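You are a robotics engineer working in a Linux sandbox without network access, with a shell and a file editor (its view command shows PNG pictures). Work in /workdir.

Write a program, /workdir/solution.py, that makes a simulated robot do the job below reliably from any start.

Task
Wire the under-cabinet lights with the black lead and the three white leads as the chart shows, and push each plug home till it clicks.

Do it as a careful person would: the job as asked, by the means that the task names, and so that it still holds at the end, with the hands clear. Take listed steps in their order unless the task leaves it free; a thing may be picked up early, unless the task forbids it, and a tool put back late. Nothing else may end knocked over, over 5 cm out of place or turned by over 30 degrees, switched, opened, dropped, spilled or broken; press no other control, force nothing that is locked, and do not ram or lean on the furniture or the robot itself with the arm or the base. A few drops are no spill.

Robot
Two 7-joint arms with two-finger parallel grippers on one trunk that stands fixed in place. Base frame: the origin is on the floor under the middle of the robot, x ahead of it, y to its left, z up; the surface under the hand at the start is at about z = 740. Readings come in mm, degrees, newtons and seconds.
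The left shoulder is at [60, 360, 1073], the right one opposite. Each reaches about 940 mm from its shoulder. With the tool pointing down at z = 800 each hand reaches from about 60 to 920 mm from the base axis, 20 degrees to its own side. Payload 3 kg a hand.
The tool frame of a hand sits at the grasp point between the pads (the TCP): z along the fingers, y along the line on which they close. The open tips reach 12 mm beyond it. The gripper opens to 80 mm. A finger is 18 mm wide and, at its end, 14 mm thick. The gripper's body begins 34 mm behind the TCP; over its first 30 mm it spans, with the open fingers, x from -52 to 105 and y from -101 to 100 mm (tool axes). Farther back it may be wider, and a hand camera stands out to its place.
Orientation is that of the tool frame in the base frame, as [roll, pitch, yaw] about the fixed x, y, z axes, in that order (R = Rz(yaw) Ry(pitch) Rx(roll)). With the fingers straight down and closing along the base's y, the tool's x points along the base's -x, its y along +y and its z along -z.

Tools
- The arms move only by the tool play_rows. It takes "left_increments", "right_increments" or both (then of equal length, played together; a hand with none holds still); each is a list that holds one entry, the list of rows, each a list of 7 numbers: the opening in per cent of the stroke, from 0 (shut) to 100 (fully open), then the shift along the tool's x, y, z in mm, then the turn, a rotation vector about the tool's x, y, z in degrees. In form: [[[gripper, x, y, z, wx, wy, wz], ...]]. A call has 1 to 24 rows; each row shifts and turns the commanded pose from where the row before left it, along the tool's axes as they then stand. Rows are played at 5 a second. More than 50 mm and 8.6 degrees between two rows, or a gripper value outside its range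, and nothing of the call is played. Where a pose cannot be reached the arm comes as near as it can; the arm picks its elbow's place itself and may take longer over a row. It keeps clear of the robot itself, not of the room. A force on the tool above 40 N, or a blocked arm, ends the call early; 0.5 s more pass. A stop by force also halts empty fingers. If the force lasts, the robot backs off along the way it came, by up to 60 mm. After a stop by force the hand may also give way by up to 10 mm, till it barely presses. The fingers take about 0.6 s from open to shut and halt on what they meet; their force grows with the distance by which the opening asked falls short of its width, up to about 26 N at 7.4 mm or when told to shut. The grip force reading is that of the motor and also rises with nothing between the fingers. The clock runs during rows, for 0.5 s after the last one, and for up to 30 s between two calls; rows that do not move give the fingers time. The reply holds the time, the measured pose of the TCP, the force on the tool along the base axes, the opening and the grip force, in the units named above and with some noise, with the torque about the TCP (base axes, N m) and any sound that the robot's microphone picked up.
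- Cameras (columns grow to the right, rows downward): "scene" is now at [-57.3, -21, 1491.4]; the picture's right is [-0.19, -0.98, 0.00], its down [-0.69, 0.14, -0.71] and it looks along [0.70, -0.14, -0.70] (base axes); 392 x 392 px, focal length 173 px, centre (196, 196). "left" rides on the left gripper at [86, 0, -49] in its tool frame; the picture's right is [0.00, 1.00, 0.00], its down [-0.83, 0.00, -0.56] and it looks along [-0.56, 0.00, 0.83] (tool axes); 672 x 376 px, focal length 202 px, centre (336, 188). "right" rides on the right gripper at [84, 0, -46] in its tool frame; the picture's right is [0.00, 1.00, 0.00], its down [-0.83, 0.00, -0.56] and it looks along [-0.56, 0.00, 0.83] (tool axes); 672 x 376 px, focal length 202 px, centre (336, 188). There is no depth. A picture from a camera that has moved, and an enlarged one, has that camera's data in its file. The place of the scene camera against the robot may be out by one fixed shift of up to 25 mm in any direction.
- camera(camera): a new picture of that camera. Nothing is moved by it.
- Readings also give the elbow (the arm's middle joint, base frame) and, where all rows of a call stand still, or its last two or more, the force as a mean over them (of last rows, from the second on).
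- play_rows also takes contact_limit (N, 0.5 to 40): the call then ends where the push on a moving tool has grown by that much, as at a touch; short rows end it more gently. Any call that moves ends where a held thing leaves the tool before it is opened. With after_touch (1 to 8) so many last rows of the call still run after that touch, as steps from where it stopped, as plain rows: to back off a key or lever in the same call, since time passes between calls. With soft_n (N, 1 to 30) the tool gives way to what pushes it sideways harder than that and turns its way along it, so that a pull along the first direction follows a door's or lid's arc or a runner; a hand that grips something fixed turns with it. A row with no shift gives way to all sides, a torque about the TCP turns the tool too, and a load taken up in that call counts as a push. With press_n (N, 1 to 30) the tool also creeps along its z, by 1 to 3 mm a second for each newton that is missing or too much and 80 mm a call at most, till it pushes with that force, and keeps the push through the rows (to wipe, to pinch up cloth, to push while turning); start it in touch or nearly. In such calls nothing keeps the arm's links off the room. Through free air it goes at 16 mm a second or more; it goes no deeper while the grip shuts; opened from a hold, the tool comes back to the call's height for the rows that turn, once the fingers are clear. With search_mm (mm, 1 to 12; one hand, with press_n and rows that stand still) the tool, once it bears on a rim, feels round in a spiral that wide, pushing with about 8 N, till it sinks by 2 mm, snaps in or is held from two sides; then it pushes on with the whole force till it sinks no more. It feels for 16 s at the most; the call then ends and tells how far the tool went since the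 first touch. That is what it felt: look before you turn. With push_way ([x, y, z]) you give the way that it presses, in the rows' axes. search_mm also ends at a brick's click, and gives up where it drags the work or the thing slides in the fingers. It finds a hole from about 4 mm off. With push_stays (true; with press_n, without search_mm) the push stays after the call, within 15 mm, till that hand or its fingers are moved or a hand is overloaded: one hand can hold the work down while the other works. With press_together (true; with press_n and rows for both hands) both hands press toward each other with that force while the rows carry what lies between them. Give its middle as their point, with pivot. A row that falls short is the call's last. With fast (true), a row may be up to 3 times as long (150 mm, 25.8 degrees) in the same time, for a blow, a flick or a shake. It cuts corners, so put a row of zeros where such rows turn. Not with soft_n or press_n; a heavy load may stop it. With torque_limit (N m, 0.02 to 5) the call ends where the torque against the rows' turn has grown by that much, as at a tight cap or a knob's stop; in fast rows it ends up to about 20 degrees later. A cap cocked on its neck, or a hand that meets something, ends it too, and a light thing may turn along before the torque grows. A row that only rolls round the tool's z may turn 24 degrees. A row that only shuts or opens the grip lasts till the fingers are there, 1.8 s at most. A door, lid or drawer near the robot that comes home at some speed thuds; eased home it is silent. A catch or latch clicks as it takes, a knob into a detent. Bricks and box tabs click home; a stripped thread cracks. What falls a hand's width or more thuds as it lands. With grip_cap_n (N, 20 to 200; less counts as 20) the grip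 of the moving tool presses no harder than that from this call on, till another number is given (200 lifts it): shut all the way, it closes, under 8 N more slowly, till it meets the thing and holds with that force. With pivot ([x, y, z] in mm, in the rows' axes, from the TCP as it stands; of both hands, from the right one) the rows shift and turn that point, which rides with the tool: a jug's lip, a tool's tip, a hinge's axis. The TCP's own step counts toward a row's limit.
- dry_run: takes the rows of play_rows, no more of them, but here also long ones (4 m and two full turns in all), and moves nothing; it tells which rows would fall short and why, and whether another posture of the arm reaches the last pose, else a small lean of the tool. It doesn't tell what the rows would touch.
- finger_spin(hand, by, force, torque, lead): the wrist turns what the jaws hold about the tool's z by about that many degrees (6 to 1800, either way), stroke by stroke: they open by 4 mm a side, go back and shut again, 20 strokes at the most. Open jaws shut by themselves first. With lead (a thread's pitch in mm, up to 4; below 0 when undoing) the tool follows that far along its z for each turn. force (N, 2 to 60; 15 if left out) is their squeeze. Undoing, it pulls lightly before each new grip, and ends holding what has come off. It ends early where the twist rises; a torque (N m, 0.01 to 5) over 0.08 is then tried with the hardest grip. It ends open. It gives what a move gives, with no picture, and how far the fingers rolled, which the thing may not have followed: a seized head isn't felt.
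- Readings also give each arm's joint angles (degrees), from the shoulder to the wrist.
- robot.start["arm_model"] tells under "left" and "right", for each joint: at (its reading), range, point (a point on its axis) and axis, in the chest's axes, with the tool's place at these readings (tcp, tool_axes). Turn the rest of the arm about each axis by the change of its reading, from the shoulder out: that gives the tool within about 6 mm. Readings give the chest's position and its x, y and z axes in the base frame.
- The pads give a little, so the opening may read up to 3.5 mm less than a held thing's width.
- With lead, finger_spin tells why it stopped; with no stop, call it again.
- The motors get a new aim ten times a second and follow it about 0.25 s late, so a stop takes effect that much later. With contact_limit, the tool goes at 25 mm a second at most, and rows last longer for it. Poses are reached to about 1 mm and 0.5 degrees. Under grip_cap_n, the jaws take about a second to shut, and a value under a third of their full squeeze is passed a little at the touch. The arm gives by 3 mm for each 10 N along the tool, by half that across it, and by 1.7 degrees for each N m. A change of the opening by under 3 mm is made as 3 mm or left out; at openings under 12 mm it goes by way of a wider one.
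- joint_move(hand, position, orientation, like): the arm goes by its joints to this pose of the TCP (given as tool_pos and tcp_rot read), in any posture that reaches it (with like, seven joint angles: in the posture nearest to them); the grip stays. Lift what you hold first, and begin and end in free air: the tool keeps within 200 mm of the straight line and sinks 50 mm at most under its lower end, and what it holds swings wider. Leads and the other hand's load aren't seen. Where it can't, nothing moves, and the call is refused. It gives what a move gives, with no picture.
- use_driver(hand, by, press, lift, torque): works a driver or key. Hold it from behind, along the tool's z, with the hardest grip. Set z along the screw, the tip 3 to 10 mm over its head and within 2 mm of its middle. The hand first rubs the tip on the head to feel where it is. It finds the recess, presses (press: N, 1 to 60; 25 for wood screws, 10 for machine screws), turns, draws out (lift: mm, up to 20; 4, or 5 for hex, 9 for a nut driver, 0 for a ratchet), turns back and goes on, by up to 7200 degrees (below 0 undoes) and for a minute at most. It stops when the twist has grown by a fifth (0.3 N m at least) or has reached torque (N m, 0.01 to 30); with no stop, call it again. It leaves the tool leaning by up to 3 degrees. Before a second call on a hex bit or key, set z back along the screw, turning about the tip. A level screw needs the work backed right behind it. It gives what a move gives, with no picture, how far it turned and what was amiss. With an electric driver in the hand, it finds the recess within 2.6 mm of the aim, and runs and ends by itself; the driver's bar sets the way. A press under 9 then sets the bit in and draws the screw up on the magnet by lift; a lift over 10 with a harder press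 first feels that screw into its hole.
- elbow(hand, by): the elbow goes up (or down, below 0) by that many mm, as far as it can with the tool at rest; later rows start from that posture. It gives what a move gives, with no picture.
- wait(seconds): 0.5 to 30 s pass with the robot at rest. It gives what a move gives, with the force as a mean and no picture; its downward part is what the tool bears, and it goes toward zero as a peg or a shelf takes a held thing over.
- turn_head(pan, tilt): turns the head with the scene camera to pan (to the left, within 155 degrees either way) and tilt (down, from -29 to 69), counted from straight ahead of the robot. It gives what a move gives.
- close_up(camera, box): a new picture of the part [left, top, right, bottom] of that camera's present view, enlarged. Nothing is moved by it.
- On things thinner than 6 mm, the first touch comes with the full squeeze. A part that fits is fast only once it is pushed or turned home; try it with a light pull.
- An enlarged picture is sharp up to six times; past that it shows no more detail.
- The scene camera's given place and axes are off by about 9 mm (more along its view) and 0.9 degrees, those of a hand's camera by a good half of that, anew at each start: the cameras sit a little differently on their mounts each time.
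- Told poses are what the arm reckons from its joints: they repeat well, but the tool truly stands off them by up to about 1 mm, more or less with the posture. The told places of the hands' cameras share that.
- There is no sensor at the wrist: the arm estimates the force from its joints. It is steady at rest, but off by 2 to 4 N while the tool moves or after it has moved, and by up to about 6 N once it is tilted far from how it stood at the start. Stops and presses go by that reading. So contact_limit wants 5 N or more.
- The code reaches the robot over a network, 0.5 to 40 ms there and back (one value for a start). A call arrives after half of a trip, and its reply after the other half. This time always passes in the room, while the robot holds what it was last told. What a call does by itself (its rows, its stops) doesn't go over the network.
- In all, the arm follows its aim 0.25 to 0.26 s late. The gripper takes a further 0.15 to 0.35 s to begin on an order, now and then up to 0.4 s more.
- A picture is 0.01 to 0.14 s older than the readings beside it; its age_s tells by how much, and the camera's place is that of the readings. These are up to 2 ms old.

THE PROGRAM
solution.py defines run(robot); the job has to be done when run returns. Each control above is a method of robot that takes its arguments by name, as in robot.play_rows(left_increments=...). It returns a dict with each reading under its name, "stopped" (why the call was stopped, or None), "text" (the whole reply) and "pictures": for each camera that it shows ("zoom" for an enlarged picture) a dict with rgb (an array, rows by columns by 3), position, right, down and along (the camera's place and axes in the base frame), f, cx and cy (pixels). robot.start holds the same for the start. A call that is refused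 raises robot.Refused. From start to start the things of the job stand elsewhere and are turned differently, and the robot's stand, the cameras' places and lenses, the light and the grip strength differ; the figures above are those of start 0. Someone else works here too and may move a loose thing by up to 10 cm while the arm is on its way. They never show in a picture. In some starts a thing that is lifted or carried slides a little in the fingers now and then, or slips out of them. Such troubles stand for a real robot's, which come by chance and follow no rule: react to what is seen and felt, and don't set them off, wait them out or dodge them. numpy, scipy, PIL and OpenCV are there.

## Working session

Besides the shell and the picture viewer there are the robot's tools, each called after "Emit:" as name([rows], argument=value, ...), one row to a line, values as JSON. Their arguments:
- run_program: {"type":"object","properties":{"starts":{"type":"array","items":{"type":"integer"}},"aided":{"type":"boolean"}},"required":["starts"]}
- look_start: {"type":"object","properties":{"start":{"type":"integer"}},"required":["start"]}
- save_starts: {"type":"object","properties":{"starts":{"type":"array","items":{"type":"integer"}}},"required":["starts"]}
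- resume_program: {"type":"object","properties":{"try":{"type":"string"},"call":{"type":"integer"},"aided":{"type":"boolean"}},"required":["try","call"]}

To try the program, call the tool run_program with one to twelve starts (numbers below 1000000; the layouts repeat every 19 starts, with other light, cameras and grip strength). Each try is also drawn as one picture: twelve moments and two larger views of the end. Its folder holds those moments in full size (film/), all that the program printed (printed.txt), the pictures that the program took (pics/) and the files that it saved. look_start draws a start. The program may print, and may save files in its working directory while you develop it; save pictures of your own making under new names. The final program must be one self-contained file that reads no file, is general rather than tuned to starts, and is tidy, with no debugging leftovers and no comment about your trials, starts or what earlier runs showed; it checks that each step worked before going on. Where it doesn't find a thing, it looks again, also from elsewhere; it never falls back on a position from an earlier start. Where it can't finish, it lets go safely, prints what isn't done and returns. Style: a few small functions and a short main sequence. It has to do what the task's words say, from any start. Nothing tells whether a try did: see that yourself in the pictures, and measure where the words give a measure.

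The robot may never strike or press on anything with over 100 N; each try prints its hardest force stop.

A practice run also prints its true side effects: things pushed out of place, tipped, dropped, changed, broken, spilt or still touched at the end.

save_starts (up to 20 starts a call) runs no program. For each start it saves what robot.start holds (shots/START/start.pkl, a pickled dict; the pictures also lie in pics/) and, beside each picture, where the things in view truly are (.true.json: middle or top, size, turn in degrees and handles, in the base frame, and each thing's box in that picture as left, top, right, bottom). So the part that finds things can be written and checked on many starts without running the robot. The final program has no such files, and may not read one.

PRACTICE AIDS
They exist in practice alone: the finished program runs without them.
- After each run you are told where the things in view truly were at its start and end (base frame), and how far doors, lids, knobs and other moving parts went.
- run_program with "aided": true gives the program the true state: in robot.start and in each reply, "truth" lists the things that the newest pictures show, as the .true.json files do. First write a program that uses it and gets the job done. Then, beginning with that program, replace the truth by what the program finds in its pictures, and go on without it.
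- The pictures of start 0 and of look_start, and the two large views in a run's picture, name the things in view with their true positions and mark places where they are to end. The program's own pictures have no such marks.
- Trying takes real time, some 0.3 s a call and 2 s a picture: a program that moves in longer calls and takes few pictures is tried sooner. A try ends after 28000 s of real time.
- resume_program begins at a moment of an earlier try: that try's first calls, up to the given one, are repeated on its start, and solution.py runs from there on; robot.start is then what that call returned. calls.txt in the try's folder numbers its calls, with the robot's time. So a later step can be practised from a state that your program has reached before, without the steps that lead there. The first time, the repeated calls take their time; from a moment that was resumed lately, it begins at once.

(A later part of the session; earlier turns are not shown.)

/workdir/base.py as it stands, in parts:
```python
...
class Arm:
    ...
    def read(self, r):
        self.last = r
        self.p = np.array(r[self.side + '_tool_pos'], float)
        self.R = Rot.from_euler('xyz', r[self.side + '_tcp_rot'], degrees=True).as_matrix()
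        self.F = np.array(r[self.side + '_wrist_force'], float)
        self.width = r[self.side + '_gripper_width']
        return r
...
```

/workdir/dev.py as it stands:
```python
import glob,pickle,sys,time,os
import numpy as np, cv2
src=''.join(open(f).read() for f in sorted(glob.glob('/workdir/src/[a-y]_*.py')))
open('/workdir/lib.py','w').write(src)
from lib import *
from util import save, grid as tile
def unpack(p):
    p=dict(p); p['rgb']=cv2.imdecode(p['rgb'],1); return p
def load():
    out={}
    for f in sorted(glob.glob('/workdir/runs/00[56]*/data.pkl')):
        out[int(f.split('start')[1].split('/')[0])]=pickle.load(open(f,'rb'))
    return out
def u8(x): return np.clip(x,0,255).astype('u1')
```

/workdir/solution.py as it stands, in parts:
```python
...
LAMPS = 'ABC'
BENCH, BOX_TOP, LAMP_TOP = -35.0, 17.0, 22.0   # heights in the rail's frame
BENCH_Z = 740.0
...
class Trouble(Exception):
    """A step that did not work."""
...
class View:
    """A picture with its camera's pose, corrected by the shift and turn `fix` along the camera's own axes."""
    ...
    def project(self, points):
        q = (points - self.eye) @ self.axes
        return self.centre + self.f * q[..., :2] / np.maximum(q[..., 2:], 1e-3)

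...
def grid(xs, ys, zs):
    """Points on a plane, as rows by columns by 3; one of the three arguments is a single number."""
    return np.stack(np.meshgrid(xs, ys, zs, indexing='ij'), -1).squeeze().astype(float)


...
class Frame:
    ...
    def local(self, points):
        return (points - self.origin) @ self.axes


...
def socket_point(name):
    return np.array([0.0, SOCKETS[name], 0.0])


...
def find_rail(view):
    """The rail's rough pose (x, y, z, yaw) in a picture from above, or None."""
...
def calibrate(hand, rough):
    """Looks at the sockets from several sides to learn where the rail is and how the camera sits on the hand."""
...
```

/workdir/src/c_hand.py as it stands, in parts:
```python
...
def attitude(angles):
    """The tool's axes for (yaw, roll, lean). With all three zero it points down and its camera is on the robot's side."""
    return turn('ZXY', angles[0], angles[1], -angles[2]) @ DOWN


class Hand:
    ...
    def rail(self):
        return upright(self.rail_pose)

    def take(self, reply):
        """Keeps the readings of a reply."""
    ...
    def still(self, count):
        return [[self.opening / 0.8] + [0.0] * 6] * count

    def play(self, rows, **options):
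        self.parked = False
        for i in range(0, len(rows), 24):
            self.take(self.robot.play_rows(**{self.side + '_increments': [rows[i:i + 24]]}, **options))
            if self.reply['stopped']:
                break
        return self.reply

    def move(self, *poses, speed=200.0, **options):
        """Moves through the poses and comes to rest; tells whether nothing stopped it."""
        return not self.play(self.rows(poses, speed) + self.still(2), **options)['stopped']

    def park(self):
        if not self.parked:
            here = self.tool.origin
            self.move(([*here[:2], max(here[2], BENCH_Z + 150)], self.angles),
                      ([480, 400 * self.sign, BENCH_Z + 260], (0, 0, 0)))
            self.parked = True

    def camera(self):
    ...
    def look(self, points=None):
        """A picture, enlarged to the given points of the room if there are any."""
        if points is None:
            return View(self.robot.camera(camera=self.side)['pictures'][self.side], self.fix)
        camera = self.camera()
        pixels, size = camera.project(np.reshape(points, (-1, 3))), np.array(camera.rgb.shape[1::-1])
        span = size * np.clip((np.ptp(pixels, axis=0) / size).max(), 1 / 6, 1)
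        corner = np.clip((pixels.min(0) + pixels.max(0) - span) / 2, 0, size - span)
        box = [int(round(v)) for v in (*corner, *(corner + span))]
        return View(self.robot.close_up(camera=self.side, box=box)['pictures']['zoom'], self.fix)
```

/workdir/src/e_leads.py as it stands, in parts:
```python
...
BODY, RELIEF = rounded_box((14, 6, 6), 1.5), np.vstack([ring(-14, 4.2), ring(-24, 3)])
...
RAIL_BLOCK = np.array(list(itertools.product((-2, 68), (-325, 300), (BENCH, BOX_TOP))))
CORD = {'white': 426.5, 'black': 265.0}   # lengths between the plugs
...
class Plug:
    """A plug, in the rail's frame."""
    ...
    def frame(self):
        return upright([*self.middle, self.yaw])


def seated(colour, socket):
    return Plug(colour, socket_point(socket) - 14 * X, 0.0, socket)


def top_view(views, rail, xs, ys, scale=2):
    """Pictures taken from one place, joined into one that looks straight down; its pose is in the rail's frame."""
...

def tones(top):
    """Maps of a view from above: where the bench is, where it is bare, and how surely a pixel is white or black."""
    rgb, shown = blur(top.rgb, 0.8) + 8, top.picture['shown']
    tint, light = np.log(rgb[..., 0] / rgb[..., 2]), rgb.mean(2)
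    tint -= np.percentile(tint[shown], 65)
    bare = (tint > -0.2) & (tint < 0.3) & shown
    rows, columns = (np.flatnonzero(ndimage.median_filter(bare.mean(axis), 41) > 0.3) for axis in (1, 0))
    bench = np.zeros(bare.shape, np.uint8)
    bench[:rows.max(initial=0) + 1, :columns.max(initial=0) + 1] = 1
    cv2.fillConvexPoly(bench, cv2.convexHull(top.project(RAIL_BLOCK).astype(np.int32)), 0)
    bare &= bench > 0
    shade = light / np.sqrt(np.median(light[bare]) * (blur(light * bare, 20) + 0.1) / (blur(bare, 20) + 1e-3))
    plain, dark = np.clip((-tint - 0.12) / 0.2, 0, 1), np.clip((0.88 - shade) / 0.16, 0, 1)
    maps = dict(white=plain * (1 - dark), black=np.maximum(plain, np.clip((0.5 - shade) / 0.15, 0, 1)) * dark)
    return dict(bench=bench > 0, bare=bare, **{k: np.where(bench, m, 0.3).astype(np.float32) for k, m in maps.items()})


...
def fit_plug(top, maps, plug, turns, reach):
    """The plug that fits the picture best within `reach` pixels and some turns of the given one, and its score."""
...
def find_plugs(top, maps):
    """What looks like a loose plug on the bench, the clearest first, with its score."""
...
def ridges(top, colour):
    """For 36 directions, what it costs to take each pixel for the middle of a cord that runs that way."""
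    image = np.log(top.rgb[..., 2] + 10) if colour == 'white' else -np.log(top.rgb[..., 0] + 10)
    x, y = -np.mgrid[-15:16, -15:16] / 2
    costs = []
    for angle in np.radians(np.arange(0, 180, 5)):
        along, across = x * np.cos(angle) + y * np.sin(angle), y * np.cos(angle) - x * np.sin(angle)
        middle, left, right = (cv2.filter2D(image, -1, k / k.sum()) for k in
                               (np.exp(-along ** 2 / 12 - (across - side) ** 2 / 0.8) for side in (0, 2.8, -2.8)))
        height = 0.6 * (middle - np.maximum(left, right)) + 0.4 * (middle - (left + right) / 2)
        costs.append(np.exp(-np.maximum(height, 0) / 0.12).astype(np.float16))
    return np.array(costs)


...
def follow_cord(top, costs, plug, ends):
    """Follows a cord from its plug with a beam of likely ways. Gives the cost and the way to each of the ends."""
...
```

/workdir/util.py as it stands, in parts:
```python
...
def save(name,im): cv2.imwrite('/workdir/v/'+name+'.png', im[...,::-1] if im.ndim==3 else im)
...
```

```bash
cd /workdir; cat >> src/e_leads.py <<'EOF'
def pairings(plugs):
    if not plugs:
        yield []
    for other in plugs[1:]:
        for rest in pairings([p for p in plugs[1:] if p is not other]):
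            yield [(plugs[0], other)] + rest


def join_plugs(top, plugs, chart):
    """Gives each of the plugs its mate and its cord. Tells the worst cord's cost and the lead over the next best pairing."""
    costs, ways = ridges(top, plugs[0].colour), {}
    for i, plug in enumerate(plugs[:-1]):
        done = [p for p in plugs if p.socket and p.socket == chart.get(plug.socket)]
        ends = [p for p in plugs[i + 1:] if p in done or not (done or plug.socket and p.socket)]
        ways.update({(plug, end): way for end, way in follow_cord(top, costs, plug, ends).items()} if ends else {})
    ranked = sorted(((sum(ways.get(pair, [1e3])[0] for pair in pairs), pairs) for pairs in pairings(plugs)), key=lambda r: r[0])
    for a, b in ranked[0][1]:
        a.mate, b.mate, a.cord, b.cord = b, a, ways[a, b][1], ways[a, b][1][::-1]
    return max(ways[pair][0] for pair in ranked[0][1]), ranked[1][0] - ranked[0][0] if len(ranked) > 1 else np.inf


def overview(hand, place):
    """A sharp view from above of the bench in front of the rail, with the camera at a place in the rail's frame."""
    angles = (hand.rail_pose[3], 0, -10)
    hand.rise()
    hand.move((hand.rail(place) - attitude(angles) @ hand.mount.origin, angles))
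    boxes = [[left, top, left + 224, top + 125] for top in (0, 112) for left in (8, 224, 440)]
    return top_view([hand.enlarge(box) for box in boxes], hand.rail, (-260, 20), (-450, 500))


def survey(hand, chart, seats):
    """All plugs with their mates and cords. Looks again from elsewhere as long as the picture leaves a doubt."""
    for place in ([-130, 20, 300], [-110, 120 * hand.sign, 330], [-150, -60 * hand.sign, 330]):
        top = overview(hand, place)
        maps, plugs, sure = tones(top, [seated(socket) for socket in seats]), [], True
        found = find_plugs(top, maps)
        for colour in CORD:
            wanted = [socket for socket in chart if colour_for(socket) == colour]
            loose = [f for f in found if f[1].colour == colour][:len(set(wanted) - seats)]
            group = [seated(socket) for socket in wanted if socket in seats] + [plug for _, plug in loose]
            cost, lead = join_plugs(top, group, chart) if len(group) == len(wanted) else (np.inf, 0)
            print(' survey', colour, [round(float(s), 2) for s, _ in loose], round(cost), np.round(lead))  # DEV
            sure &= cost < 40 and lead > 12
            plugs += group
        keep_top(top, plugs)  # DEV
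        if sure:
            return plugs
    raise Trouble('the leads could not be followed in the pictures')


EOF
python3 - <<'EOF'
s=open('/workdir/src/e_leads.py').read()
s=s.replace('''def seated(colour, socket):
    return Plug(colour, socket_point(socket) - 14 * X, 0.0, socket)
''','''def colour_for(socket):
    return 'black' if socket in ('OUT', 'IN') else 'white'


def seated(socket):
    return Plug(colour_for(socket), socket_point(socket) - 14 * X, 0.0, socket)
''')
s=s.replace("def tones(top):","def tones(top, seats=()):")
s=s.replace("""    cv2.fillConvexPoly(bench, cv2.convexHull(top.project(RAIL_BLOCK).astype(np.int32)), 0)
""","""    for part in [RAIL_BLOCK] + [plug.frame(BODY * 1.3) for plug in seats]:
        cv2.fillConvexPoly(bench, cv2.convexHull(top.project(part).astype(np.int32)), 0)
""")
s=s.replace("""        middle, left, right = (cv2.filter2D(image, -1, k / k.sum()) for k in
                               (np.exp(-along ** 2 / 12 - (across - side) ** 2 / 0.8) for side in (0, 2.8, -2.8)))
""","""        kernel = np.exp(-along ** 2 / 12 - across ** 2 / 0.8)
        middle = cv2.filter2D(image, -1, kernel / kernel.sum())
        left, right = (cv2.warpAffine(middle, np.array([[1, 0, side * np.cos(angle)], [0, 1, -side * np.sin(angle)]]),
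                                      middle.shape[::-1], borderMode=cv2.BORDER_REPLICATE) for side in (5.6, -5.6))
""").replace("np.mgrid[-15:16, -15:16] / 2\n    costs","np.mgrid[-12:13, -12:13] / 2\n    costs")
open('/workdir/src/e_leads.py','w').write(s)
s=open('/workdir/src/c_hand.py').read()
s=s.replace('''    def park(self):
        if not self.parked:
            here = self.tool.origin
            self.move(([*here[:2], max(here[2], BENCH_Z + 150)], self.angles),
                      ([480, 400 * self.sign, BENCH_Z + 260], (0, 0, 0)))
            self.parked = True
''','''    def grip(self, opening):
        self.opening = opening
        self.play(self.still(1))
        self.play(self.still(2))

    def rise(self, height=BENCH_Z + 110):
        if self.tool.origin[2] < height - 5:
            self.move(([*self.tool.origin[:2], height], self.angles))

    def park(self):
        if not self.parked:
            self.rise()
            self.move(([480, 400 * self.sign, BENCH_Z + 260], (0, 0, 0)))
            self.parked = True
''')
s=s.replace('''        box = [int(round(v)) for v in (*corner, *(corner + span))]
        return View(''','''        return self.enlarge([int(round(v)) for v in (*corner, *(corner + span))])

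    def enlarge(self, box):
        return View(''')
open('/workdir/src/c_hand.py','w').write(s)
EOF
cat > src/f_work.py <<'EOF'
# ---------------------------------------------------------------- gripping

REACH = 780.0                       # from the shoulder, on the level, with the tool upright
DEPTH = 10.5                        # of a held plug's middle under the TCP
GAP = 22.0                          # between the open fingers


def hand_hull(opening):
    """Points on the gripper's underside and on its fingers, in the tool's frame."""
    body = grid(np.linspace(-52, 105, 12), np.linspace(-101, 101, 21), -34).reshape(-1, 3)
    fingers = [[x, side * (opening / 2 + out), z] for x in (-10, 10) for side in (-1, 1)
               for out, z in ((0, 12), (14, 12), (15, -6), (20, -18), (26, -30))]
    return np.vstack([body, fingers])


def rail_clearance(points):
    """How far the nearest of the points, in the rail's frame, stays off the boxes and the lamps on them."""
    blocks = [((-2, -325, BENCH), (68, 300, BENCH + 18)), ((0, -325, BENCH), (68, 300, BOX_TOP)),
              ((22, -310, BENCH), (68, -68, LAMP_TOP)), ((75, -400, BENCH), (400, 400, 300))]
    return min(np.maximum(np.subtract(low, points), points - high).max(1).min() for low, high in blocks)


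def overreach(hand, point):
    """By how much a point in the rail's frame lies beyond the upright tool's reach."""
    return np.linalg.norm(hand.rail(point)[:2] - (60, 360 * hand.sign)) - REACH


def holding(point, angles, depth=DEPTH):
    """The tool's frame that has a point so far under its TCP."""
    axes = attitude(angles)
    return Frame(point - axes[:, 2] * depth, axes)


def go(hand, *stops, **options):
    """Moves through stops in the rail's frame, each the TCP's place and (yaw, roll, lean)."""
    return hand.move(*[(hand.rail(place), np.add(angles, (hand.rail_pose[3], 0, 0))) for place, angles in stops], **options)


def grip_angles(hand, point, yaw, lean, opening, depth):
    """(yaw, roll, lean) in which the hand can take hold at a point without touching the rail, or None."""
    yaw = (yaw + 60 * hand.sign + 180) % 360 - 180 - 60 * hand.sign
    for roll in (0, -3, 3, -6, 6, -9, 9):
        if rail_clearance(holding(point, (yaw, roll, lean), depth)(hand_hull(opening))) > 2:
            return (yaw, roll, lean) if overreach(hand, point) < 12 else None


def lean_for(hand, socket):
    """The tool leans forward where it would else not reach the socket."""
    return float(np.clip(overreach(hand, socket_point(socket) - 12 * X) / 3.5, 0, 15))


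def look_closely(hand, plug, angles):
    """Goes over a plug and measures it afresh."""
    hand.opening = GAP
    hand.rise()
    go(hand, ([*plug.middle[:2], 75], angles), ([*plug.middle[:2], 45], angles))
    view = hand.look(hand.rail(plug.middle + grid([-50, 50], [-50, 50], 0)))
    top = top_view([view], hand.rail, plug.middle[0] + np.array([-60, 60]), plug.middle[1] + np.array([-60, 60]))
    score, seen = fit_plug(top, tones(top), plug, range(-12, 13), 20)
    print(' near', round(float(score), 2), (seen.middle - plug.middle).round(1), round(seen.yaw - plug.yaw), tell(hand, seen))  # DEV
    keep_top(top, [seen])  # DEV
    if score < 0.55:
        raise Trouble(f'the {plug.colour} plug is no longer where it was seen')
    return seen


def take_hold(hand, point, angles, depth, widths):
    """Comes down on a thing, shuts the fingers and checks by their width that it alone lies between them."""
    place = holding(point, angles, depth).origin
    go(hand, ([*place[:2], 45], angles), (place + 14 * Z, angles), speed=120)
    go(hand, (place, angles), speed=20, contact_limit=8)
    print(' down', hand.reply['stopped'], (hand.rail.local(hand.tool.origin) - place).round(1), hand.force.round(1))  # DEV
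    hand.grip(0)
    print(' grip', hand.width, hand.reply[hand.side + '_grip_force'])  # DEV
    if not widths[0] < hand.width < widths[1]:
        raise Trouble('the fingers did not get a clean hold')


def pick_up(hand, plug, lean):
    angles = grip_angles(hand, plug.middle, plug.yaw, lean, GAP, DEPTH)
    plug = look_closely(hand, plug, angles)
    angles = grip_angles(hand, plug.middle, plug.yaw, lean, GAP, DEPTH) or angles
    take_hold(hand, plug.frame(-X), angles, DEPTH, (10, 13))
    place = hand.rail.local(hand.tool.origin)
    go(hand, (place + 12 * Z, angles), ([min(place[0], -65), place[1], 35], angles), speed=80)


def let_go(hand):
    """Lowers what the hand may hold to the bench, clear of the rail, and opens."""
    if hand.opening == 0:
        place, angles = hand.rail.local(hand.tool.origin), hand.angles - (hand.rail_pose[3], 0, 0)
        place[0] = min(place[0], -70) if place[2] > BENCH + 25 else place[0]
        go(hand, ([*place[:2], max(place[2], BENCH + 22)], angles), speed=60, contact_limit=15)
        go(hand, ([*place[:2], BENCH + 22], angles), speed=60, contact_limit=8)
        hand.grip(GAP)
    hand.rise()


# ---------------------------------------------------------------- plugging in

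def plug_in(hand, socket, lean):
    angles, mouth = (0, 0, lean), socket_point(socket)
    tcp = holding(mouth - 25 * X, angles).origin
    go(hand, ([-65, mouth[1], 35], angles), (tcp - 25 * X + 12 * Z, angles), (tcp - 25 * X, angles), speed=100)
    keep_held(hand, 'far')  # DEV
    go(hand, (tcp - 4 * X, angles), speed=60)
    keep_held(hand, 'near')  # DEV
    if hand.width < 10:
        raise Trouble('the plug slipped out of the fingers')
    way = (hand.rail.axes[:, 0] @ hand.tool.axes).tolist()
    reply = hand.play(hand.still(5), press_n=22, push_way=way, search_mm=5)
    print(' push', socket, reply['stopped'], reply.get('heard'), (hand.rail.local(hand.tool.origin) - tcp).round(1), hand.force.round(1), round(reply['time_s']), reply['text'][:0])  # DEV
    LOG.append(('push', reply['text']))  # DEV
    keep_held(hand, 'in')  # DEV
    if 'snap' not in str(reply.get('heard')):
        raise Trouble(f'the plug did not click into socket {socket}')
    hand.grip(GAP)
    hand.rise()


EOF
cat > src/g_plan.py <<'EOF'
# ---------------------------------------------------------------- what to do next

def crowding(frame, plugs, own):
    """How far other cords and plugs stay off a plug lying at this frame, and off the fingers that would take it."""
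    gaps = []
    for other in plugs:
        if other is not own and not other.socket:
            points = abs(frame.local(other.frame(np.outer(np.arange(-18, 19, 6), X))))
            gaps.append(np.maximum(points[:, 0] - 17, points[:, 1] - GAP / 2 - 21).min())
        if own not in (other, other.mate):
            points = abs(frame.local(other.cord))
            raised = other.cord[:, 2] > BENCH + 6
            gaps.append(np.maximum(points[:, 0] - 14, points[:, 1] - np.where(raised, GAP / 2 + 18, 8)).min())
    return min(gaps)


def to_do(plugs, chart):
    """The loose plugs, each with its socket, in the order that leaves the fewest of them under cords."""
    taken, sockets = {plug.socket for plug in plugs}, {}
    for colour, firsts in (('white', LAMPS), ('black', ['IN'])):
        free = [socket for socket in firsts if not {socket, chart[socket]} & taken]
        rights = [p for p in plugs if p.colour == colour and not (p.socket or p.mate.socket) and p.middle[1] <= p.mate.middle[1]]
        for plug, socket in zip(sorted(rights, key=lambda p: -p.middle[1]), free):
            sockets.update({plug: socket, plug.mate: chart[socket]})
    sockets.update({plug.mate: chart[plug.socket] for plug in plugs if plug.socket and not plug.mate.socket})
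    return sorted(sockets.items(), key=lambda job: (job[0].colour == 'black', job[1] not in LAMPS, abs(job[0].middle[1] + 45)))


def next_job(hands, plugs, chart):
    jobs = to_do(plugs, chart)
    for plug, socket in jobs:
        if plug.colour == jobs[0][0].colour:
            for hand in sorted(hands, key=lambda h: h.sign * (1 if socket in LAMPS else -1)):
                lean = lean_for(hand, socket)
                angles, room = grip_angles(hand, plug.middle, plug.yaw, lean, GAP, DEPTH), crowding(plug.frame, plugs, plug)
                print(' option', socket, hand.side, plug.middle[:2].round(), round(plug.yaw), angles and np.round(angles), round(room))  # DEV
                if angles and lean < 15 and room > 0:
                    return hand, plug, socket
    return None


EOF
cat > src/x_debug.py <<'EOF'
LOG = []
COUNT = itertools.count()


def keep_top(top, plugs):
    im = np.clip(top.rgb, 0, 255).astype('u1')
    raw = im.copy()
    for k, p in enumerate(plugs):
        cv2.polylines(im, [cv2.convexHull(top.project(p.frame(BODY)).astype('i4'))], True, (255, 0, 0), 1)
        cv2.circle(im, top.project(p.frame([24, 0, 0])).astype(int).tolist(), 3, (255, 0, 0), -1)
        if p.cord is not None and p.mate in plugs[k:]:
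            cv2.polylines(im, [top.project(p.cord).round().astype('i4')], False, [(0, 0, 255), (0, 170, 0), (255, 0, 255), (0, 200, 255)][k % 4], 1)
    n = next(COUNT)
    name = f'top{n:02d}' if im.shape[1] > 1000 else f'near{n:02d}'
    cv2.imwrite(name + '.jpg', im[..., ::-1])
    LOG.append((name, dict(top.picture, rgb=cv2.imencode('.png', raw)[1], shown=np.packbits(top.picture['shown'])), sorted(p.socket for p in plugs if p.socket)))


def things(reply):
    t = reply.get('truth') or []
    return t['things'] if isinstance(t, dict) else t


def tell(hand, plug):
    return ''


def keep_held(hand, tag):
    r = hand.robot.close_up(camera=hand.side, box=[256, 200, 416, 290 + 15])
    p = dict(r['pictures']['zoom'])
    p['rgb'] = cv2.imencode('.png', p['rgb'])[1]
    hand.take(r)
    T = [np.array(t['centre']) for t in things(r) if 'plug' in t['name']]
    best = min(T, key=lambda c: np.linalg.norm(c - hand.tool.origin)) if T else None
    info = [t for t in things(r) if 'plug' in t['name'] and (t['centre'] == best).all()]
    if T:
        print('  held', tag, hand.tool.local(best).round(1), info[0].get('tilt'), hand.width)
    LOG.append(('held', tag, p, hand.fix, hand.tool.origin, hand.tool.axes, hand.rail_pose, info, hand.width))


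def dump():
    import pickle
    pickle.dump(LOG, open('log.pkl', 'wb'))


EOF
cat > src/y_main.py <<'EOF'
def run(robot):
    hands = [Hand(robot, 'left'), Hand(robot, 'right')]
    chart = {'OUT': 'IN', '1': 'B', '2': 'C', '3': 'A'}
    chart.update({b: a for a, b in chart.items()})
    seats = set()
    try:
        hands[1].park()
        hands[0].move(([640, 0, 1030], (0, 0, -10)))
        calibrate(hands[0], find_rail(hands[0].look()))
        hands[0].park()
        calibrate(hands[1], hands[0].rail_pose)
        hand = hands[1]
        for _ in range(12):
            plugs = survey(hand, chart, seats)
            job = next_job(hands, plugs, chart)
            if not job:
                break
            if job[0] is not hand:
                hand.park()
            hand, plug, socket = job
            try:
                pick_up(hand, plug, lean_for(hand, socket))
                plug_in(hand, socket, lean_for(hand, socket))
                seats.add(socket)
            except Trouble as trouble:
                print('TROUBLE', trouble)
                let_go(hand)
    except Trouble as trouble:
        print('GIVE UP', trouble)
    finally:
        dump()
    hand.park()
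    for i in range(12): print('.')
    print('seats', sorted(seats))
EOF
cat > build.sh <<'EOF'
#!/bin/sh
cd /workdir; cat src/[a-y]_*.py > solution.py; python3 -c "import solution"
EOF
chmod +x build.sh; ./build.sh
```

```text
(no output)
```

Emit:
run_program(starts=[0,1,10], aided=true)

```text
start 0: the program crashed; ended at 67 s after 42 calls; force stops 0; side effects: ul plug3b is still touched; picture: runs/007_start0/film.png
truly, at the start (base frame, mm): black lead middle [689.0, 110.0, 743.0]; black plug middle [688.0, 266.0, 746.0], turned 23.0 degrees; black plug middle [691.0, -46.0, 746.0], turned 93.0 degrees; white lead middle [659.0, -82.0, 744.0]; white plug middle [680.0, 151.0, 746.0], turned 140.0 degrees; white plug middle [669.0, -311.0, 746.0], turned -164.0 degrees; white lead middle [676.0, -139.0, 743.0]; white plug middle [623.0, 91.0, 746.0], turned -75.0 degrees; white plug middle [725.0, -369.0, 746.0], turned 79.0 degrees; white lead middle [620.0, 3.0, 743.0]; white plug middle [647.0, 237.0, 746.0], turned -99.0 degrees; white plug middle [592.0, -231.0, 746.0], turned 84.0 degrees; toe kick clip middle [681.0, 467.0, 755.0], turned -80.0 degrees; leveling foot middle [623.0, 552.0, 759.0], turned -90.0 degrees; leveling foot middle [708.0, 552.0, 759.0], turned -90.0 degrees
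truly, at the end (base frame, mm): black lead middle [689.0, 110.0, 743.0]; black plug middle [688.0, 266.0, 746.0], turned 23.0 degrees; black plug middle [691.0, -46.0, 746.0], turned 93.0 degrees; white lead middle [659.0, -82.0, 744.0]; white plug middle [680.0, 151.0, 746.0], turned 140.0 degrees; white plug middle [669.0, -311.0, 746.0], turned -164.0 degrees; white lead middle [676.0, -139.0, 743.0]; white plug middle [623.0, 91.0, 746.0], turned -75.0 degrees; white plug middle [725.0, -369.0, 746.0], turned 109.0 degrees; white lead middle [619.0, 17.0, 749.0]; white plug middle [648.0, 237.0, 746.0], turned -1.0 degrees; white plug middle [695.0, -124.0, 775.0], turned 52.0 degrees; leveling foot middle [623.0, 552.0, 759.0], turned -90.0 degrees; toe kick clip middle [681.0, 467.0, 755.0], turned -80.0 degrees; wiring chart middle [1039.0, -78.0, 873.0], turned -104.0 degrees; leveling foot middle [708.0, 552.0, 759.0], turned -90.0 degrees
calib left 19 19 [-0.1  -0.89  3.46 -0.13  0.4   0.07] [ 7.443e+02 -3.233e+01  7.756e+02  4.000e-02] 0.11 0.16
calib right 15 15 [  5.83  -4.02 -15.01   0.14   0.38  -0.45] [ 7.4461e+02 -3.1970e+01  7.7450e+02 -3.0000e-02] 0.22 0.43
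 survey white [0.88, 0.87, 0.87, 0.87, 0.87, 0.79] 3 69.0
 survey black [0.79, 0.76] 1 inf
 option A right [-152. -199.] -98 [-98.   0.   0.] 33
 near 0.9 [0.5 0.5 0. ] 1 
 down None [ 0.1 -0.2  0.2] [-0.6  0.7  1.3]
 grip 11.2 25.5
Traceback (most recent call last):
  File "solution.py", line 735, in run
    plug_in(hand, socket, lean_for(hand, socket))
    ~~~~~~~^^^^^^^^^^^^^^^^^^^^^^^^^^^^^^^^^^^^^^
  File "solution.py", line 611, in plug_in
    keep_held(hand, 'far')  # DEV
    ~~~~~~~~~^^^^^^^^^^^^^
  File "solution.py", line 699, in keep_held
    hand.take(r)
    ~~~~~~~~~^^^
  File "solution.py", line 117, in take
    self.tool = Frame(np.array(reply[self.side + '_tool_pos'], float), turn('xyz', *reply[self.side + '_tcp_rot']))
                               ~~~~~^^^^^^^^^^^^^^^^^^^^^^^^^
KeyError: 'right_tool_pos'

start 1: the program crashed; ended at 65 s after 42 calls; force stops 0; side effects: ul plug2b is still touched; picture: runs/007_start1/film.png
truly, at the start (base frame, mm): black lead middle [710.0, 89.0, 743.0]; black plug middle [707.0, 245.0, 746.0], turned 60.0 degrees; black plug middle [707.0, -66.0, 746.0], turned 82.0 degrees; white lead middle [585.0, -55.0, 743.0]; white plug middle [574.0, 181.0, 746.0], turned 64.0 degrees; white plug middle [596.0, -290.0, 746.0], turned 103.0 degrees; white lead middle [646.0, 74.0, 743.0]; white plug middle [660.0, 308.0, 746.0], turned 60.0 degrees; white plug middle [657.0, -161.0, 746.0], turned 82.0 degrees; white lead middle [693.0, -22.0, 743.0]; white plug middle [674.0, 212.0, 746.0], turned 74.0 degrees; white plug middle [693.0, -257.0, 746.0], turned 137.0 degrees; toe kick clip middle [681.0, 467.0, 755.0], turned -80.0 degrees
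truly, at the end (base frame, mm): black lead middle [710.0, 89.0, 743.0]; black plug middle [707.0, 245.0, 746.0], turned 60.0 degrees; black plug middle [707.0, -66.0, 746.0], turned 82.0 degrees; white lead middle [585.0, -55.0, 743.0]; white plug middle [574.0, 181.0, 746.0], turned 64.0 degrees; white plug middle [596.0, -290.0, 746.0], turned 103.0 degrees; white lead middle [623.0, 47.0, 749.0]; white plug middle [656.0, 274.0, 746.0], turned 0.0 degrees; white plug middle [698.0, -125.0, 776.0], turned 86.0 degrees; white lead middle [693.0, -22.0, 743.0]; white plug middle [674.0, 212.0, 746.0], turned 74.0 degrees; white plug middle [693.0, -257.0, 746.0], turned 137.0 degrees; wiring chart middle [980.0, -7.0, 873.0], turned -96.0 degrees; leveling foot middle [623.0, 552.0, 759.0], turned -90.0 degrees; toe kick clip middle [681.0, 467.0, 755.0], turned -80.0 degrees; leveling foot middle [708.0, 552.0, 759.0], turned -90.0 degrees
calib left 19 19 [ 6.34  0.47  6.47 -0.13 -0.53 -0.45] [ 7.4342e+02 -3.0570e+01  7.7502e+02  1.3000e-01] 0.22 0.51
calib right 15 14 [ 0.74 -3.71 -3.4  -0.33  0.06  0.48] [ 7.4498e+02 -3.1030e+01  7.7608e+02 -8.0000e-02] 0.09 0.7
 survey white [0.88, 0.88, 0.88, 0.87, 0.86, 0.85] 1 125.0
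 survey black [0.77, 0.75] 1 inf
 option A right [ -87. -130.] -88 [-88.   3.   0.] 26
 near 0.88 [0.5 0.5 0. ] 0 
 down None [0.3 0.7 0.2] [ 0.1 -0.8  2.5]
 grip 11.3 28.1
Traceback (most recent call last):
  File "solution.py", line 735, in run
    plug_in(hand, socket, lean_for(hand, socket))
    ~~~~~~~^^^^^^^^^^^^^^^^^^^^^^^^^^^^^^^^^^^^^^
  File "solution.py", line 611, in plug_in
    keep_held(hand, 'far')  # DEV
    ~~~~~~~~~^^^^^^^^^^^^^
  File "solution.py", line 699, in keep_held
    hand.take(r)
    ~~~~~~~~~^^^
  File "solution.py", line 117, in take
    self.tool = Frame(np.array(reply[self.side + '_tool_pos'], float), turn('xyz', *reply[self.side + '_tcp_rot']))
                               ~~~~~^^^^^^^^^^^^^^^^^^^^^^^^^
KeyError: 'right_tool_pos'

start 10: the program crashed; ended at 67 s after 42 calls; force stops 0; side effects: ul plug3b is still touched; picture: runs/007_start10/film.png
truly, at the start (base frame, mm): black lead middle [756.0, 126.0, 743.0]; black plug middle [762.0, 282.0, 746.0], turned -15.0 degrees; black plug middle [750.0, -29.0, 746.0], turned -81.0 degrees; white lead middle [711.0, 20.0, 744.0]; white plug middle [724.0, 254.0, 747.0], turned -100.0 degrees; white plug middle [715.0, -215.0, 746.0], turned 170.0 degrees; white lead middle [675.0, -9.0, 743.0]; white plug middle [671.0, 227.0, 746.0], turned 63.0 degrees; white plug middle [679.0, -245.0, 746.0], turned 102.0 degrees; white lead middle [717.0, 87.0, 743.0]; white plug middle [695.0, 321.0, 746.0], turned -178.0 degrees; white plug middle [736.0, -148.0, 746.0], turned 34.0 degrees
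truly, at the end (base frame, mm): black lead middle [756.0, 126.0, 743.0]; black plug middle [762.0, 282.0, 746.0], turned -15.0 degrees; black plug middle [750.0, -29.0, 746.0], turned -81.0 degrees; white lead middle [705.0, 25.0, 744.0]; white plug middle [721.0, 258.0, 747.0], turned -93.0 degrees; white plug middle [714.0, -209.0, 746.0], turned 161.0 degrees; white lead middle [675.0, -9.0, 743.0]; white plug middle [671.0, 227.0, 746.0], turned 63.0 degrees; white plug middle [679.0, -245.0, 746.0], turned 102.0 degrees; white lead middle [699.0, 96.0, 749.0]; white plug middle [697.0, 323.0, 746.0], turned 159.0 degrees; white plug middle [746.0, -74.0, 772.0], turned 94.0 degrees; wiring chart middle [1040.0, -57.0, 873.0], turned -79.0 degrees; leveling foot middle [673.0, 602.0, 759.0], turned -90.0 degrees; toe kick clip middle [731.0, 517.0, 755.0], turned -80.0 degrees; leveling foot middle [758.0, 602.0, 759.0], turned -90.0 degrees
calib left 19 19 [-0.95  3.    2.94 -0.27  0.47 -0.02] [7.9551e+02 1.8640e+01 7.7695e+02 1.5000e-01] 0.12 0.47
calib right 15 15 [ 7.06  2.86  0.74 -0.09 -0.19  0.36] [ 7.9464e+02  1.8180e+01  7.7564e+02 -1.2000e-01] 0.06 0.19
 survey white [0.89, 0.88, 0.87, 0.87, 0.86, 0.84] 7 83.0
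 survey black [0.82, 0.77] 1 inf
 option A right [ -58. -166.] -84 [-84.   9.   0.] 16
 near 0.89 [-0.5  0.   0. ] -2 
 down stopped in row 5 (right hand): the force on the tool changed by as much as was asked; the commanded pose now lies on the row's line, as far along as the tool got [-0.2  0.3  3.7] [-0.6  0.2  0. ]
 grip 10.9 35.9
Traceback (most recent call last):
  File "solution.py", line 735, in run
    plug_in(hand, socket, lean_for(hand, socket))
    ~~~~~~~^^^^^^^^^^^^^^^^^^^^^^^^^^^^^^^^^^^^^^
  File "solution.py", line 611, in plug_in
    keep_held(hand, 'far')  # DEV
    ~~~~~~~~~^^^^^^^^^^^^^
  File "solution.py", line 699, in keep_held
    hand.take(r)
    ~~~~~~~~~^^^
  File "solution.py", line 117, in take
    self.tool = Frame(np.array(reply[self.side + '_tool_pos'], float), turn('xyz', *reply[self.side + '_tcp_rot']))
                               ~~~~~^^^^^^^^^^^^^^^^^^^^^^^^^
KeyError: 'right_tool_pos'
```

```bash
cd /workdir; python3 - <<'EOF'
s=open('src/x_debug.py').read()
s=s.replace("    hand.take(r)\n","")
s=s.replace("LOG = []\n","""LOG = []
import builtins
def print(*a):
    with open('log.txt', 'a') as f:
        builtins.print(*a, file=f)
""")
open('src/x_debug.py','w').write(s)
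s=open('src/y_main.py').read()
s=s.replace("""    for i in range(12): print('.')
    print('seats', sorted(seats))""","    builtins.print('seats', sorted(seats))")
open('src/y_main.py','w').write(s)
EOF
./build.sh
```

```text
(no output)
```

Emit:
run_program(starts=[0,1,10], aided=true)

```text
start 0: the program ran to its end; ended at 205 s after 127 calls; force stops 0; side effects: none; picture: runs/008_start0/film.png
truly, at the start (base frame, mm): black lead middle [689.0, 110.0, 743.0]; black plug middle [688.0, 266.0, 746.0], turned 23.0 degrees; black plug middle [691.0, -46.0, 746.0], turned 93.0 degrees; white lead middle [659.0, -82.0, 744.0]; white plug middle [680.0, 151.0, 746.0], turned 140.0 degrees; white plug middle [669.0, -311.0, 746.0], turned -164.0 degrees; white lead middle [676.0, -139.0, 743.0]; white plug middle [623.0, 91.0, 746.0], turned -75.0 degrees; white plug middle [725.0, -369.0, 746.0], turned 79.0 degrees; white lead middle [620.0, 3.0, 743.0]; white plug middle [647.0, 237.0, 746.0], turned -99.0 degrees; white plug middle [592.0, -231.0, 746.0], turned 84.0 degrees; toe kick clip middle [681.0, 467.0, 755.0], turned -80.0 degrees; leveling foot middle [623.0, 552.0, 759.0], turned -90.0 degrees; leveling foot middle [708.0, 552.0, 759.0], turned -90.0 degrees
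truly, at the end (base frame, mm): black lead middle [689.0, 110.0, 743.0]; black plug middle [688.0, 266.0, 746.0], turned 17.0 degrees; black plug middle [691.0, -46.0, 746.0], turned 103.0 degrees; white lead middle [644.0, -78.0, 754.0]; white plug middle [683.0, 140.0, 746.0], turned -36.0 degrees; white plug middle [730.0, -220.0, 776.0], turned -11.0 degrees; white lead middle [668.0, -152.0, 749.0]; white plug middle [730.0, 13.0, 777.0], turned -179.0 degrees; white plug middle [727.0, -372.0, 746.0], turned -179.0 degrees; white lead middle [609.0, -85.0, 757.0]; white plug middle [730.0, -32.0, 777.0], turned 159.0 degrees; white plug middle [731.0, -125.0, 776.0], turned 76.0 degrees; leveling foot middle [623.0, 552.0, 759.0], turned -90.0 degrees; toe kick clip middle [681.0, 467.0, 755.0], turned -80.0 degrees; leveling foot middle [708.0, 552.0, 759.0], turned -90.0 degrees; leveling foot middle [793.0, 552.0, 759.0], turned -90.0 degrees
seats ['2', '3', 'A', 'B']

start 1: the program ran to its end; ended at 330 s after 200 calls; force stops 0; side effects: none; picture: runs/008_start1/film.png
truly, at the start (base frame, mm): black lead middle [710.0, 89.0, 743.0]; black plug middle [707.0, 245.0, 746.0], turned 60.0 degrees; black plug middle [707.0, -66.0, 746.0], turned 82.0 degrees; white lead middle [585.0, -55.0, 743.0]; white plug middle [574.0, 181.0, 746.0], turned 64.0 degrees; white plug middle [596.0, -290.0, 746.0], turned 103.0 degrees; white lead middle [646.0, 74.0, 743.0]; white plug middle [660.0, 308.0, 746.0], turned 60.0 degrees; white plug middle [657.0, -161.0, 746.0], turned 82.0 degrees; white lead middle [693.0, -22.0, 743.0]; white plug middle [674.0, 212.0, 746.0], turned 74.0 degrees; white plug middle [693.0, -257.0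, 746.0], turned 137.0 degrees; toe kick clip middle [681.0, 467.0, 755.0], turned -80.0 degrees
truly, at the end (base frame, mm): black lead middle [710.0, 89.0, 743.0]; black plug middle [707.0, 245.0, 746.0], turned 81.0 degrees; black plug middle [707.0, -66.0, 746.0], turned 86.0 degrees; white lead middle [637.0, -154.0, 763.0]; white plug middle [725.0, 13.0, 777.0], turned -179.0 degrees; white plug middle [730.0, -315.0, 776.0], turned 94.0 degrees; white lead middle [608.0, -75.0, 757.0]; white plug middle [730.0, -32.0, 777.0], turned 171.0 degrees; white plug middle [730.0, -125.0, 776.0], turned 76.0 degrees; white lead middle [628.0, -83.0, 757.0]; white plug middle [731.0, 58.0, 776.0], turned -100.0 degrees; white plug middle [730.0, -220.0, 777.0], turned -45.0 degrees; leveling foot middle [623.0, 552.0, 759.0], turned -90.0 degrees; toe kick clip middle [681.0, 467.0, 755.0], turned -80.0 degrees; leveling foot middle [708.0, 552.0, 759.0], turned -90.0 degrees; leveling foot middle [793.0, 552.0, 759.0], turned -90.0 degrees
seats ['1', '3', 'A', 'B', 'C']

start 10: the program ran to its end; ended at 251 s after 152 calls; force stops 0; side effects: none; picture: runs/008_start10/film.png
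truly, at the start (base frame, mm): black lead middle [756.0, 126.0, 743.0]; black plug middle [762.0, 282.0, 746.0], turned -15.0 degrees; black plug middle [750.0, -29.0, 746.0], turned -81.0 degrees; white lead middle [711.0, 20.0, 744.0]; white plug middle [724.0, 254.0, 747.0], turned -100.0 degrees; white plug middle [715.0, -215.0, 746.0], turned 170.0 degrees; white lead middle [675.0, -9.0, 743.0]; white plug middle [671.0, 227.0, 746.0], turned 63.0 degrees; white plug middle [679.0, -245.0, 746.0], turned 102.0 degrees; white lead middle [717.0, 87.0, 743.0]; white plug middle [695.0, 321.0, 746.0], turned -178.0 degrees; white plug middle [736.0, -148.0, 746.0], turned 34.0 degrees
truly, at the end (base frame, mm): black lead middle [756.0, 126.0, 743.0]; black plug middle [762.0, 282.0, 746.0], turned -15.0 degrees; black plug middle [750.0, -29.0, 746.0], turned -81.0 degrees; white lead middle [678.0, -27.0, 756.0]; white plug middle [781.0, 108.0, 777.0], turned 150.0 degrees; white plug middle [781.0, -170.0, 776.0], turned 87.0 degrees; white lead middle [687.0, -104.0, 760.0]; white plug middle [774.0, 62.0, 776.0], turned -59.0 degrees; white plug middle [780.0, -265.0, 776.0], turned 59.0 degrees; white lead middle [684.0, 45.0, 752.0]; white plug middle [701.0, 253.0, 746.0], turned -140.0 degrees; white plug middle [781.0, -75.0, 776.0], turned 106.0 degrees; leveling foot middle [673.0, 602.0, 759.0], turned -90.0 degrees; toe kick clip middle [731.0, 517.0, 755.0], turned -80.0 degrees; leveling foot middle [758.0, 602.0, 759.0], turned -90.0 degrees
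seats ['1', 'A', 'B', 'C']
```

```bash
cd /workdir; cut -c1-170 runs/008_start0/log.txt
```

```text
calib left 19 19 [ 0.14 -1.36  3.68 -0.14  0.32  0.18] [ 7.4375e+02 -3.2420e+01  7.7521e+02 -1.7000e-01] 0.17 0.45
calib right 15 15 [  6.25  -3.79 -15.23   0.14   0.29  -0.39] [ 7.4465e+02 -3.1920e+01  7.7490e+02 -9.0000e-02] 0.13 0.46
 survey white [0.87, 0.87, 0.87, 0.87, 0.87, 0.79] 3 69.0
 survey black [0.79, 0.76] 1 inf
 option A right [-152. -199.] -98 [-98.   0.   0.] 32
 near 0.9 [0.5 0.  0. ] 1 
 down None [-0.1 -1.   0.1] [-1.9 -0.3  2.4]
 grip 11.2 25.9
  held far [-0.6 -0.2  9.6] 90 11.3
  held near [-0.8  0.9  9.2] 90 11.3
 push A stopped in row 5 (right hand): it sank and bears again, or is held from two sides; the commanded pose is now the measured one snap [10.9 -0.6  0.5] [-2.2 -0.6  1.
  held in [-0.9  0.6  9.9] 89 11.2
 survey white [0.88, 0.87, 0.87, 0.86, 0.82] 3 68.0
 survey black [0.8, 0.77] 1 inf
 option B right [ -76. -280.] -74 [-74.   9.   0.] 32
 near 0.88 [1. 1. 0.] 1 
 down None [0.  0.2 0.2] [ 0.2 -0.5  0.9]
 grip 11.3 25.6
  held far [-1.7  0.4  8.9] 91 11.3
  held near [-1.2  0.4  8.7] 91 11.3
 push B stopped in row 5 (right hand): it sank and bears again, or is held from two sides; the commanded pose is now the measured one snap [10.2 -0.6  0.2] [-3.9  0.2  1.
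  held in [-0.8  0.6  8.6] 88 11.3
 survey white [0.87, 0.86, 0.86, 0.81] 3 65.0
 survey black [0.8, 0.76] 1 inf
 option C right [ -19. -338.] -78 None 136
 option C left [ -19. -338.] -78 None 136
 option 2 left [-121.  122.] 104 [104.  -3.   0.] 2
 near 0.82 [0. 1. 0.] 0 
 down None [-0.  -0.3  0.1] [-0.6  3.8  0.7]
 grip 11.3 26.3
  held far [-1.1  0.3  9.6] 90 11.3
  held near [-1.3 -0.3  9.2] 89 11.3
 push 2 stopped in row 5 (left hand): it sank and bears again, or is held from two sides; the commanded pose is now the measured one snap [11.1  0.3  0.6] [-2.6  0.9  1.2
  held in [-0.5 -0.   9.3] 87 11.2
 survey white [0.87, 0.87, 0.86] 6 81.0
 survey black [0.8, 0.76] 1 inf
 option C right [ -17. -341.] -74 None 139
 option C left [ -17. -341.] -74 None 139
 option 1 left [-62. 173.] 80 [80. -6.  0.] 0
 option 1 right [-62. 173.] 80 None 0
 option 3 left [-97. 270.] 82 [82. -3.  0.] 5
 near 0.87 [1.5 0.5 0. ] -1 
 down None [-0.2  0.   0.1] [-0.5  2.1 -0.4]
 grip 11.2 26.1
  held far [-0.6  0.4  9.8] 90 11.3
  held near [-1.2  0.2  9.3] 90 11.3
 push 3 stopped in row 5 (left hand): it sank and bears again, or is held from two sides; the commanded pose is now the measured one snap [11.4  0.1  0.7] [-2.8  2.4 -0.7
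  held in [-0.3  0.2  9.4] 87 11.2
 survey white [0.88, 0.86] 6 328.0
 survey black [0.76, 0.76] 1 inf
 option C right [ -17. -340.] -74 None 138
 option C left [ -17. -340.] -74 None 138
 option 1 left [-61. 173.] 80 [80. -6.  0.] 0
 option 1 right [-61. 173.] 80 None 0
```

```bash
cd /workdir; for s in 1 10; do echo == $s; grep -v -e calib -e 'survey black' runs/008_start$s/log.txt | sed -e 's/stopped in row [0-9]* ([a-z]* hand)://' -e 's/; the commanded pose.* \(one\|got\)//' | cut -c1-150 | tail -32; done; python3 - <<'EOF'
import pickle
L=pickle.load(open('/workdir/runs/008_start1/log.pkl','rb'))
P=[l for l in L if l[0]=='push']
print(P[0][1][:900]); print(P[-1][1][:900])
EOF
```

```text
== 1
 down None [ 0.6 -0.5  0.1] [ 0.9  1.6 -0.3]
 grip 11.2 27.6
  held far [-1.9 -0.2  8.2] 87 11.2
  held near [-1.2 -1.   8.2] 87 11.2
 push 2  it sank and bears again, or is held from two sides None [ 7.3 -0.8  0.3] [-3.2  1.5  2.9] 239 
  held in [-1.6 -0.6  8.1] 86 11.2
TROUBLE the plug did not click into socket 2
 survey white [0.89, 0.85, 0.69] 8 104.0
 option 2 left [-19.  47.] 0 None 1
 option 2 right [-19.  47.] 0 None 1
 option 1 left [-71. 206.] 72 [72. -6.  0.] 17
 near 0.89 [-0.5 -1.   0. ] 0 
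 down None [0.5 0.  0.3] [1.2 1.5 1.1]
 grip 11.4 27.3
  held far [-1.3 -0.7  9.3] 91 11.4
  held near [-1.5 -0.8  9.6] 91 11.4
 push 1  it sank and bears again, or is held from two sides snap [11.1 -0.8 -0.5] [-2.2  3.   0.1] 276 
  held in [-1.9 -0.6  9.3] 89 11.3
 survey white [0.86, 0.69] 5 212.0
 option 2 left [-19.  46.] 2 None 2
 option 2 right [-19.  46.] 2 None 2
 option 3 left [-94. 273.] 70 [70. -3.  0.] 17
 near 0.87 [-0.5  0.   0. ] 0 
 down None [ 0.1 -0.2  0. ] [ 0.3 -0.3  1.1]
 grip 11.2 28.6
  held far [-2.1  0.   9.8] 90 11.2
  held near [-1.3  0.   9.1] 90 11.2
 push 3  it sank and bears again, or is held from two sides snap [10.9 -1.2  0.7] [-0.6  1.4 -0.5] 312 
  held in [-1.1 -0.3  9.5] 87 11.2
 survey white [0.69] 5 1990.0
 option 2 left [-19.  46.] 2 None 2
 option 2 right [-19.  46.] 2 None 2
== 10
 down None [ 0.9 -0.3  0.5] [ 0.6  0.2 -0.9]
 grip 10.8 36.0
  held far [-0.8  0.4 11.9] 90 10.8
  held near [-1.1  0.4 12.8] 90 10.8
 push C  it sank and bears again, or is held from two sides snap [10.7 -0.4  1. ] [-0.5  0.  -0.5] 141 
  held in [-0.4  0.4 11.9] 88 10.8
 survey white [0.89, 0.84, 0.77] 8 63.0
 option 2 left [-126.  111.] 80 [80.  0.  1.] 15
 near 0.89 [-0.5  0.5  0. ] 1 
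 down None [0.9 0.3 2. ] [-1.3  1.6  5.1]
 grip 10.8 35.7
  held far [ 0.4 -0.7 13.3] 90 10.8
  held near [-0.6 -1.4 12.8] 90 10.8
 push 2 None None [6.3 0.2 1.5] [-2.2 -4.7 -7.3] 194 
  held in [-0.8 -1.3 12.7] 90 10.8
TROUBLE the plug did not click into socket 2
 survey white [0.86, 0.71, 0.7] 8 65.0
 option 2 left [-19.  46.] 2 None 10
 option 2 right [-19.  46.] 2 None 10
 option 1 left [-78. 223.] 72 [72. -3.  0.] 0
 near 0.73 [0. 0. 0.] 1 
 down None [-0.1 -0.4  0.4] [ 0.4 -0.4  1. ]
 grip 11.1 35.5
  held far [ 0.8 -0.9 11.1] 90 11.1
  held near [ 0.5 -0.8 10.7] 90 11.1
 push 1  it sank and bears again, or is held from two sides snap [11.1  0.2  0.5] [-0.7  0.9  1.6] 232 
  held in [-0.1 -0.7 10.7] 88 11.1
 survey white [0.86, 0.7] 10 214.0
 option 2 left [-17.  47.] 4 None 12
 option 2 right [-17.  47.] 4 None 12
 option 3 left [-93. 236.] 96 None 29
 option 3 right [-93. 236.] 96 None 29
time_s: 70.4
left_tool_pos: [478.7, 398.7, 998.9]
left_tcp_rot: [-179.9, 0.0, -179.8]
left_wrist_force: [1.0, 0.7, 0.7]
left_mean force: [0.64, 0.84, 0.91]
left_torque: [0.06, 0.05, 0.17]
left_gripper_width: 80.0
left_grip_force: 0.0
left_joint angles: [-6.3, -16.3, 1.0, 148.0, 0.5, 48.3, -5.5]
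left_elbow: [51.0, 357.0, 1398.9]
right_tool_pos: [729.9, -124.7, 787.9]
right_tcp_rot: [-179.5, -2.5, -179.9]
right_wrist_force: [-2.3, -0.9, 1.2]
right_mean force: [-10.02, -0.94, 2.78]
right_torque: [0.39, -0.06, 0.29]
right_gripper_width: 11.3
right_grip_force: 27.8
right_joint angles: [12.4, 51.6, 8.7, 82.8, -8.7, 48.7, 23.8]
right_elbow: [349.1, -283.9, 1205.0]
right joints allow a turn about the tool's z of: [120.0, -250.0]
the right tool went since the first touch: [7.3, -0.1, 0.6]
chest position: [-0.1, -0.1, 1073.0]
chest axes: [[1.0, 0.0, 0.0], [0.0, 1.0, 0.0], [0.0, 0.0, 1.0]]
head pan
time_s: 311.5
left_tool_pos: [729.3, -31.8, 786.5]
left_tcp_rot: [179.4, -2.4, -179.9]
left_wrist_force: [-0.6, 1.4, -0.5]
left_mean force: [-8.77, 1.4, 1.55]
left_torque: [-0.23, 0.01, 0.09]
left_gripper_width: 11.2
left_grip_force: 28.5
left_joint angles: [26.8, 67.2, 6.3, 53.4, -5.8, 62.0, 32.3]
left_elbow: [344.0, 205.9, 1120.1]
right_tool_pos: [478.6, -398.9, 999.1]
right_tcp_rot: [179.8, -0.1, 180.0]
right_wrist_force: [0.0, -1.2, 2.0]
right_mean force: [0.35, -1.34, 1.61]
right_torque: [0.39, 0.07, 0.26]
right_gripper_width: 22.2
right_grip_force: 0.2
right_joint angles: [-13.1, -16.5, 7.7, 147.9, 3.1, 48.6, -7.7]
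right_elbow: [52.1, -347.0, 1398.9]
left joints allow a turn about the tool's z of: [250.0, -90.0]
the left tool went since the first touch: [7.3, -0.1, 0.6]
chest position: [-0.1, -0.1, 1073.0]
chest axes: [[1.0, 0.0, 0.0], [0.0, 1.0, 0.0], [0.0, 0.0, 1.0]]
head pan, ti
```

```bash
cd /workdir; rm -f v/a.png; grep -n -A12 '^1[34][0-9] 23[0-9]' runs/008_start1/calls.txt | head -20 | tr '\n' ';'; ls runs/008_start1; python3 - <<'EOF'
from dev import *
ims=[]
for s in (1,10):
    L=pickle.load(open(f'runs/008_start{s}/log.pkl','rb'))
    H=[l for l in L if l[0]=='held']
    for h in H[9:12]: ims.append(cv2.resize(unpack(h[2])['rgb'],None,fx=.55,fy=.55,interpolation=cv2.INTER_AREA))
    P=[l for l in L if l[0]=='push']
    print([x for x in P[3][1].split('\n') if 'left' in x and 'joint' not in x or 'stop' in x or 'heard' in x])
a=tile(ims,3)
tops=[cv2.imread(sorted(glob.glob(f'runs/008_start{s}/top*.jpg'))[-1])[...,::-1] for s in (1,10)]
t=np.vstack([cv2.resize(t,(a.shape[1],int(t.shape[0]*a.shape[1]/t.shape[1])),interpolation=cv2.INTER_AREA) for t in tops])
save('a',np.vstack([a,t]))
EOF
```

```text
140:140 239.1 s play_rows;141:141 239.1 s close_up;142-142 240.2 s play_rows;143-143 241.2 s play_rows;144-144 242.1 s play_rows;145-145 243.0 s play_rows;146-146 244.3 s play_rows;147-147 246.2 s play_rows;148-148 246.2 s close_up;149-149 246.3 s close_up;150-150 246.3 s close_up;151-151 246.3 s close_up;152-152 246.3 s close_up;153-153 246.4 s close_up;calls.txt
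film
film.png
log.pkl
log.txt
near01.jpg
near03.jpg
near05.jpg
near07.jpg
near09.jpg
near11.jpg
near13.jpg
pics
printed.txt
solution.py
top00.jpg
top02.jpg
top04.jpg
top06.jpg
top08.jpg
top10.jpg
top12.jpg
top14.jpg
```

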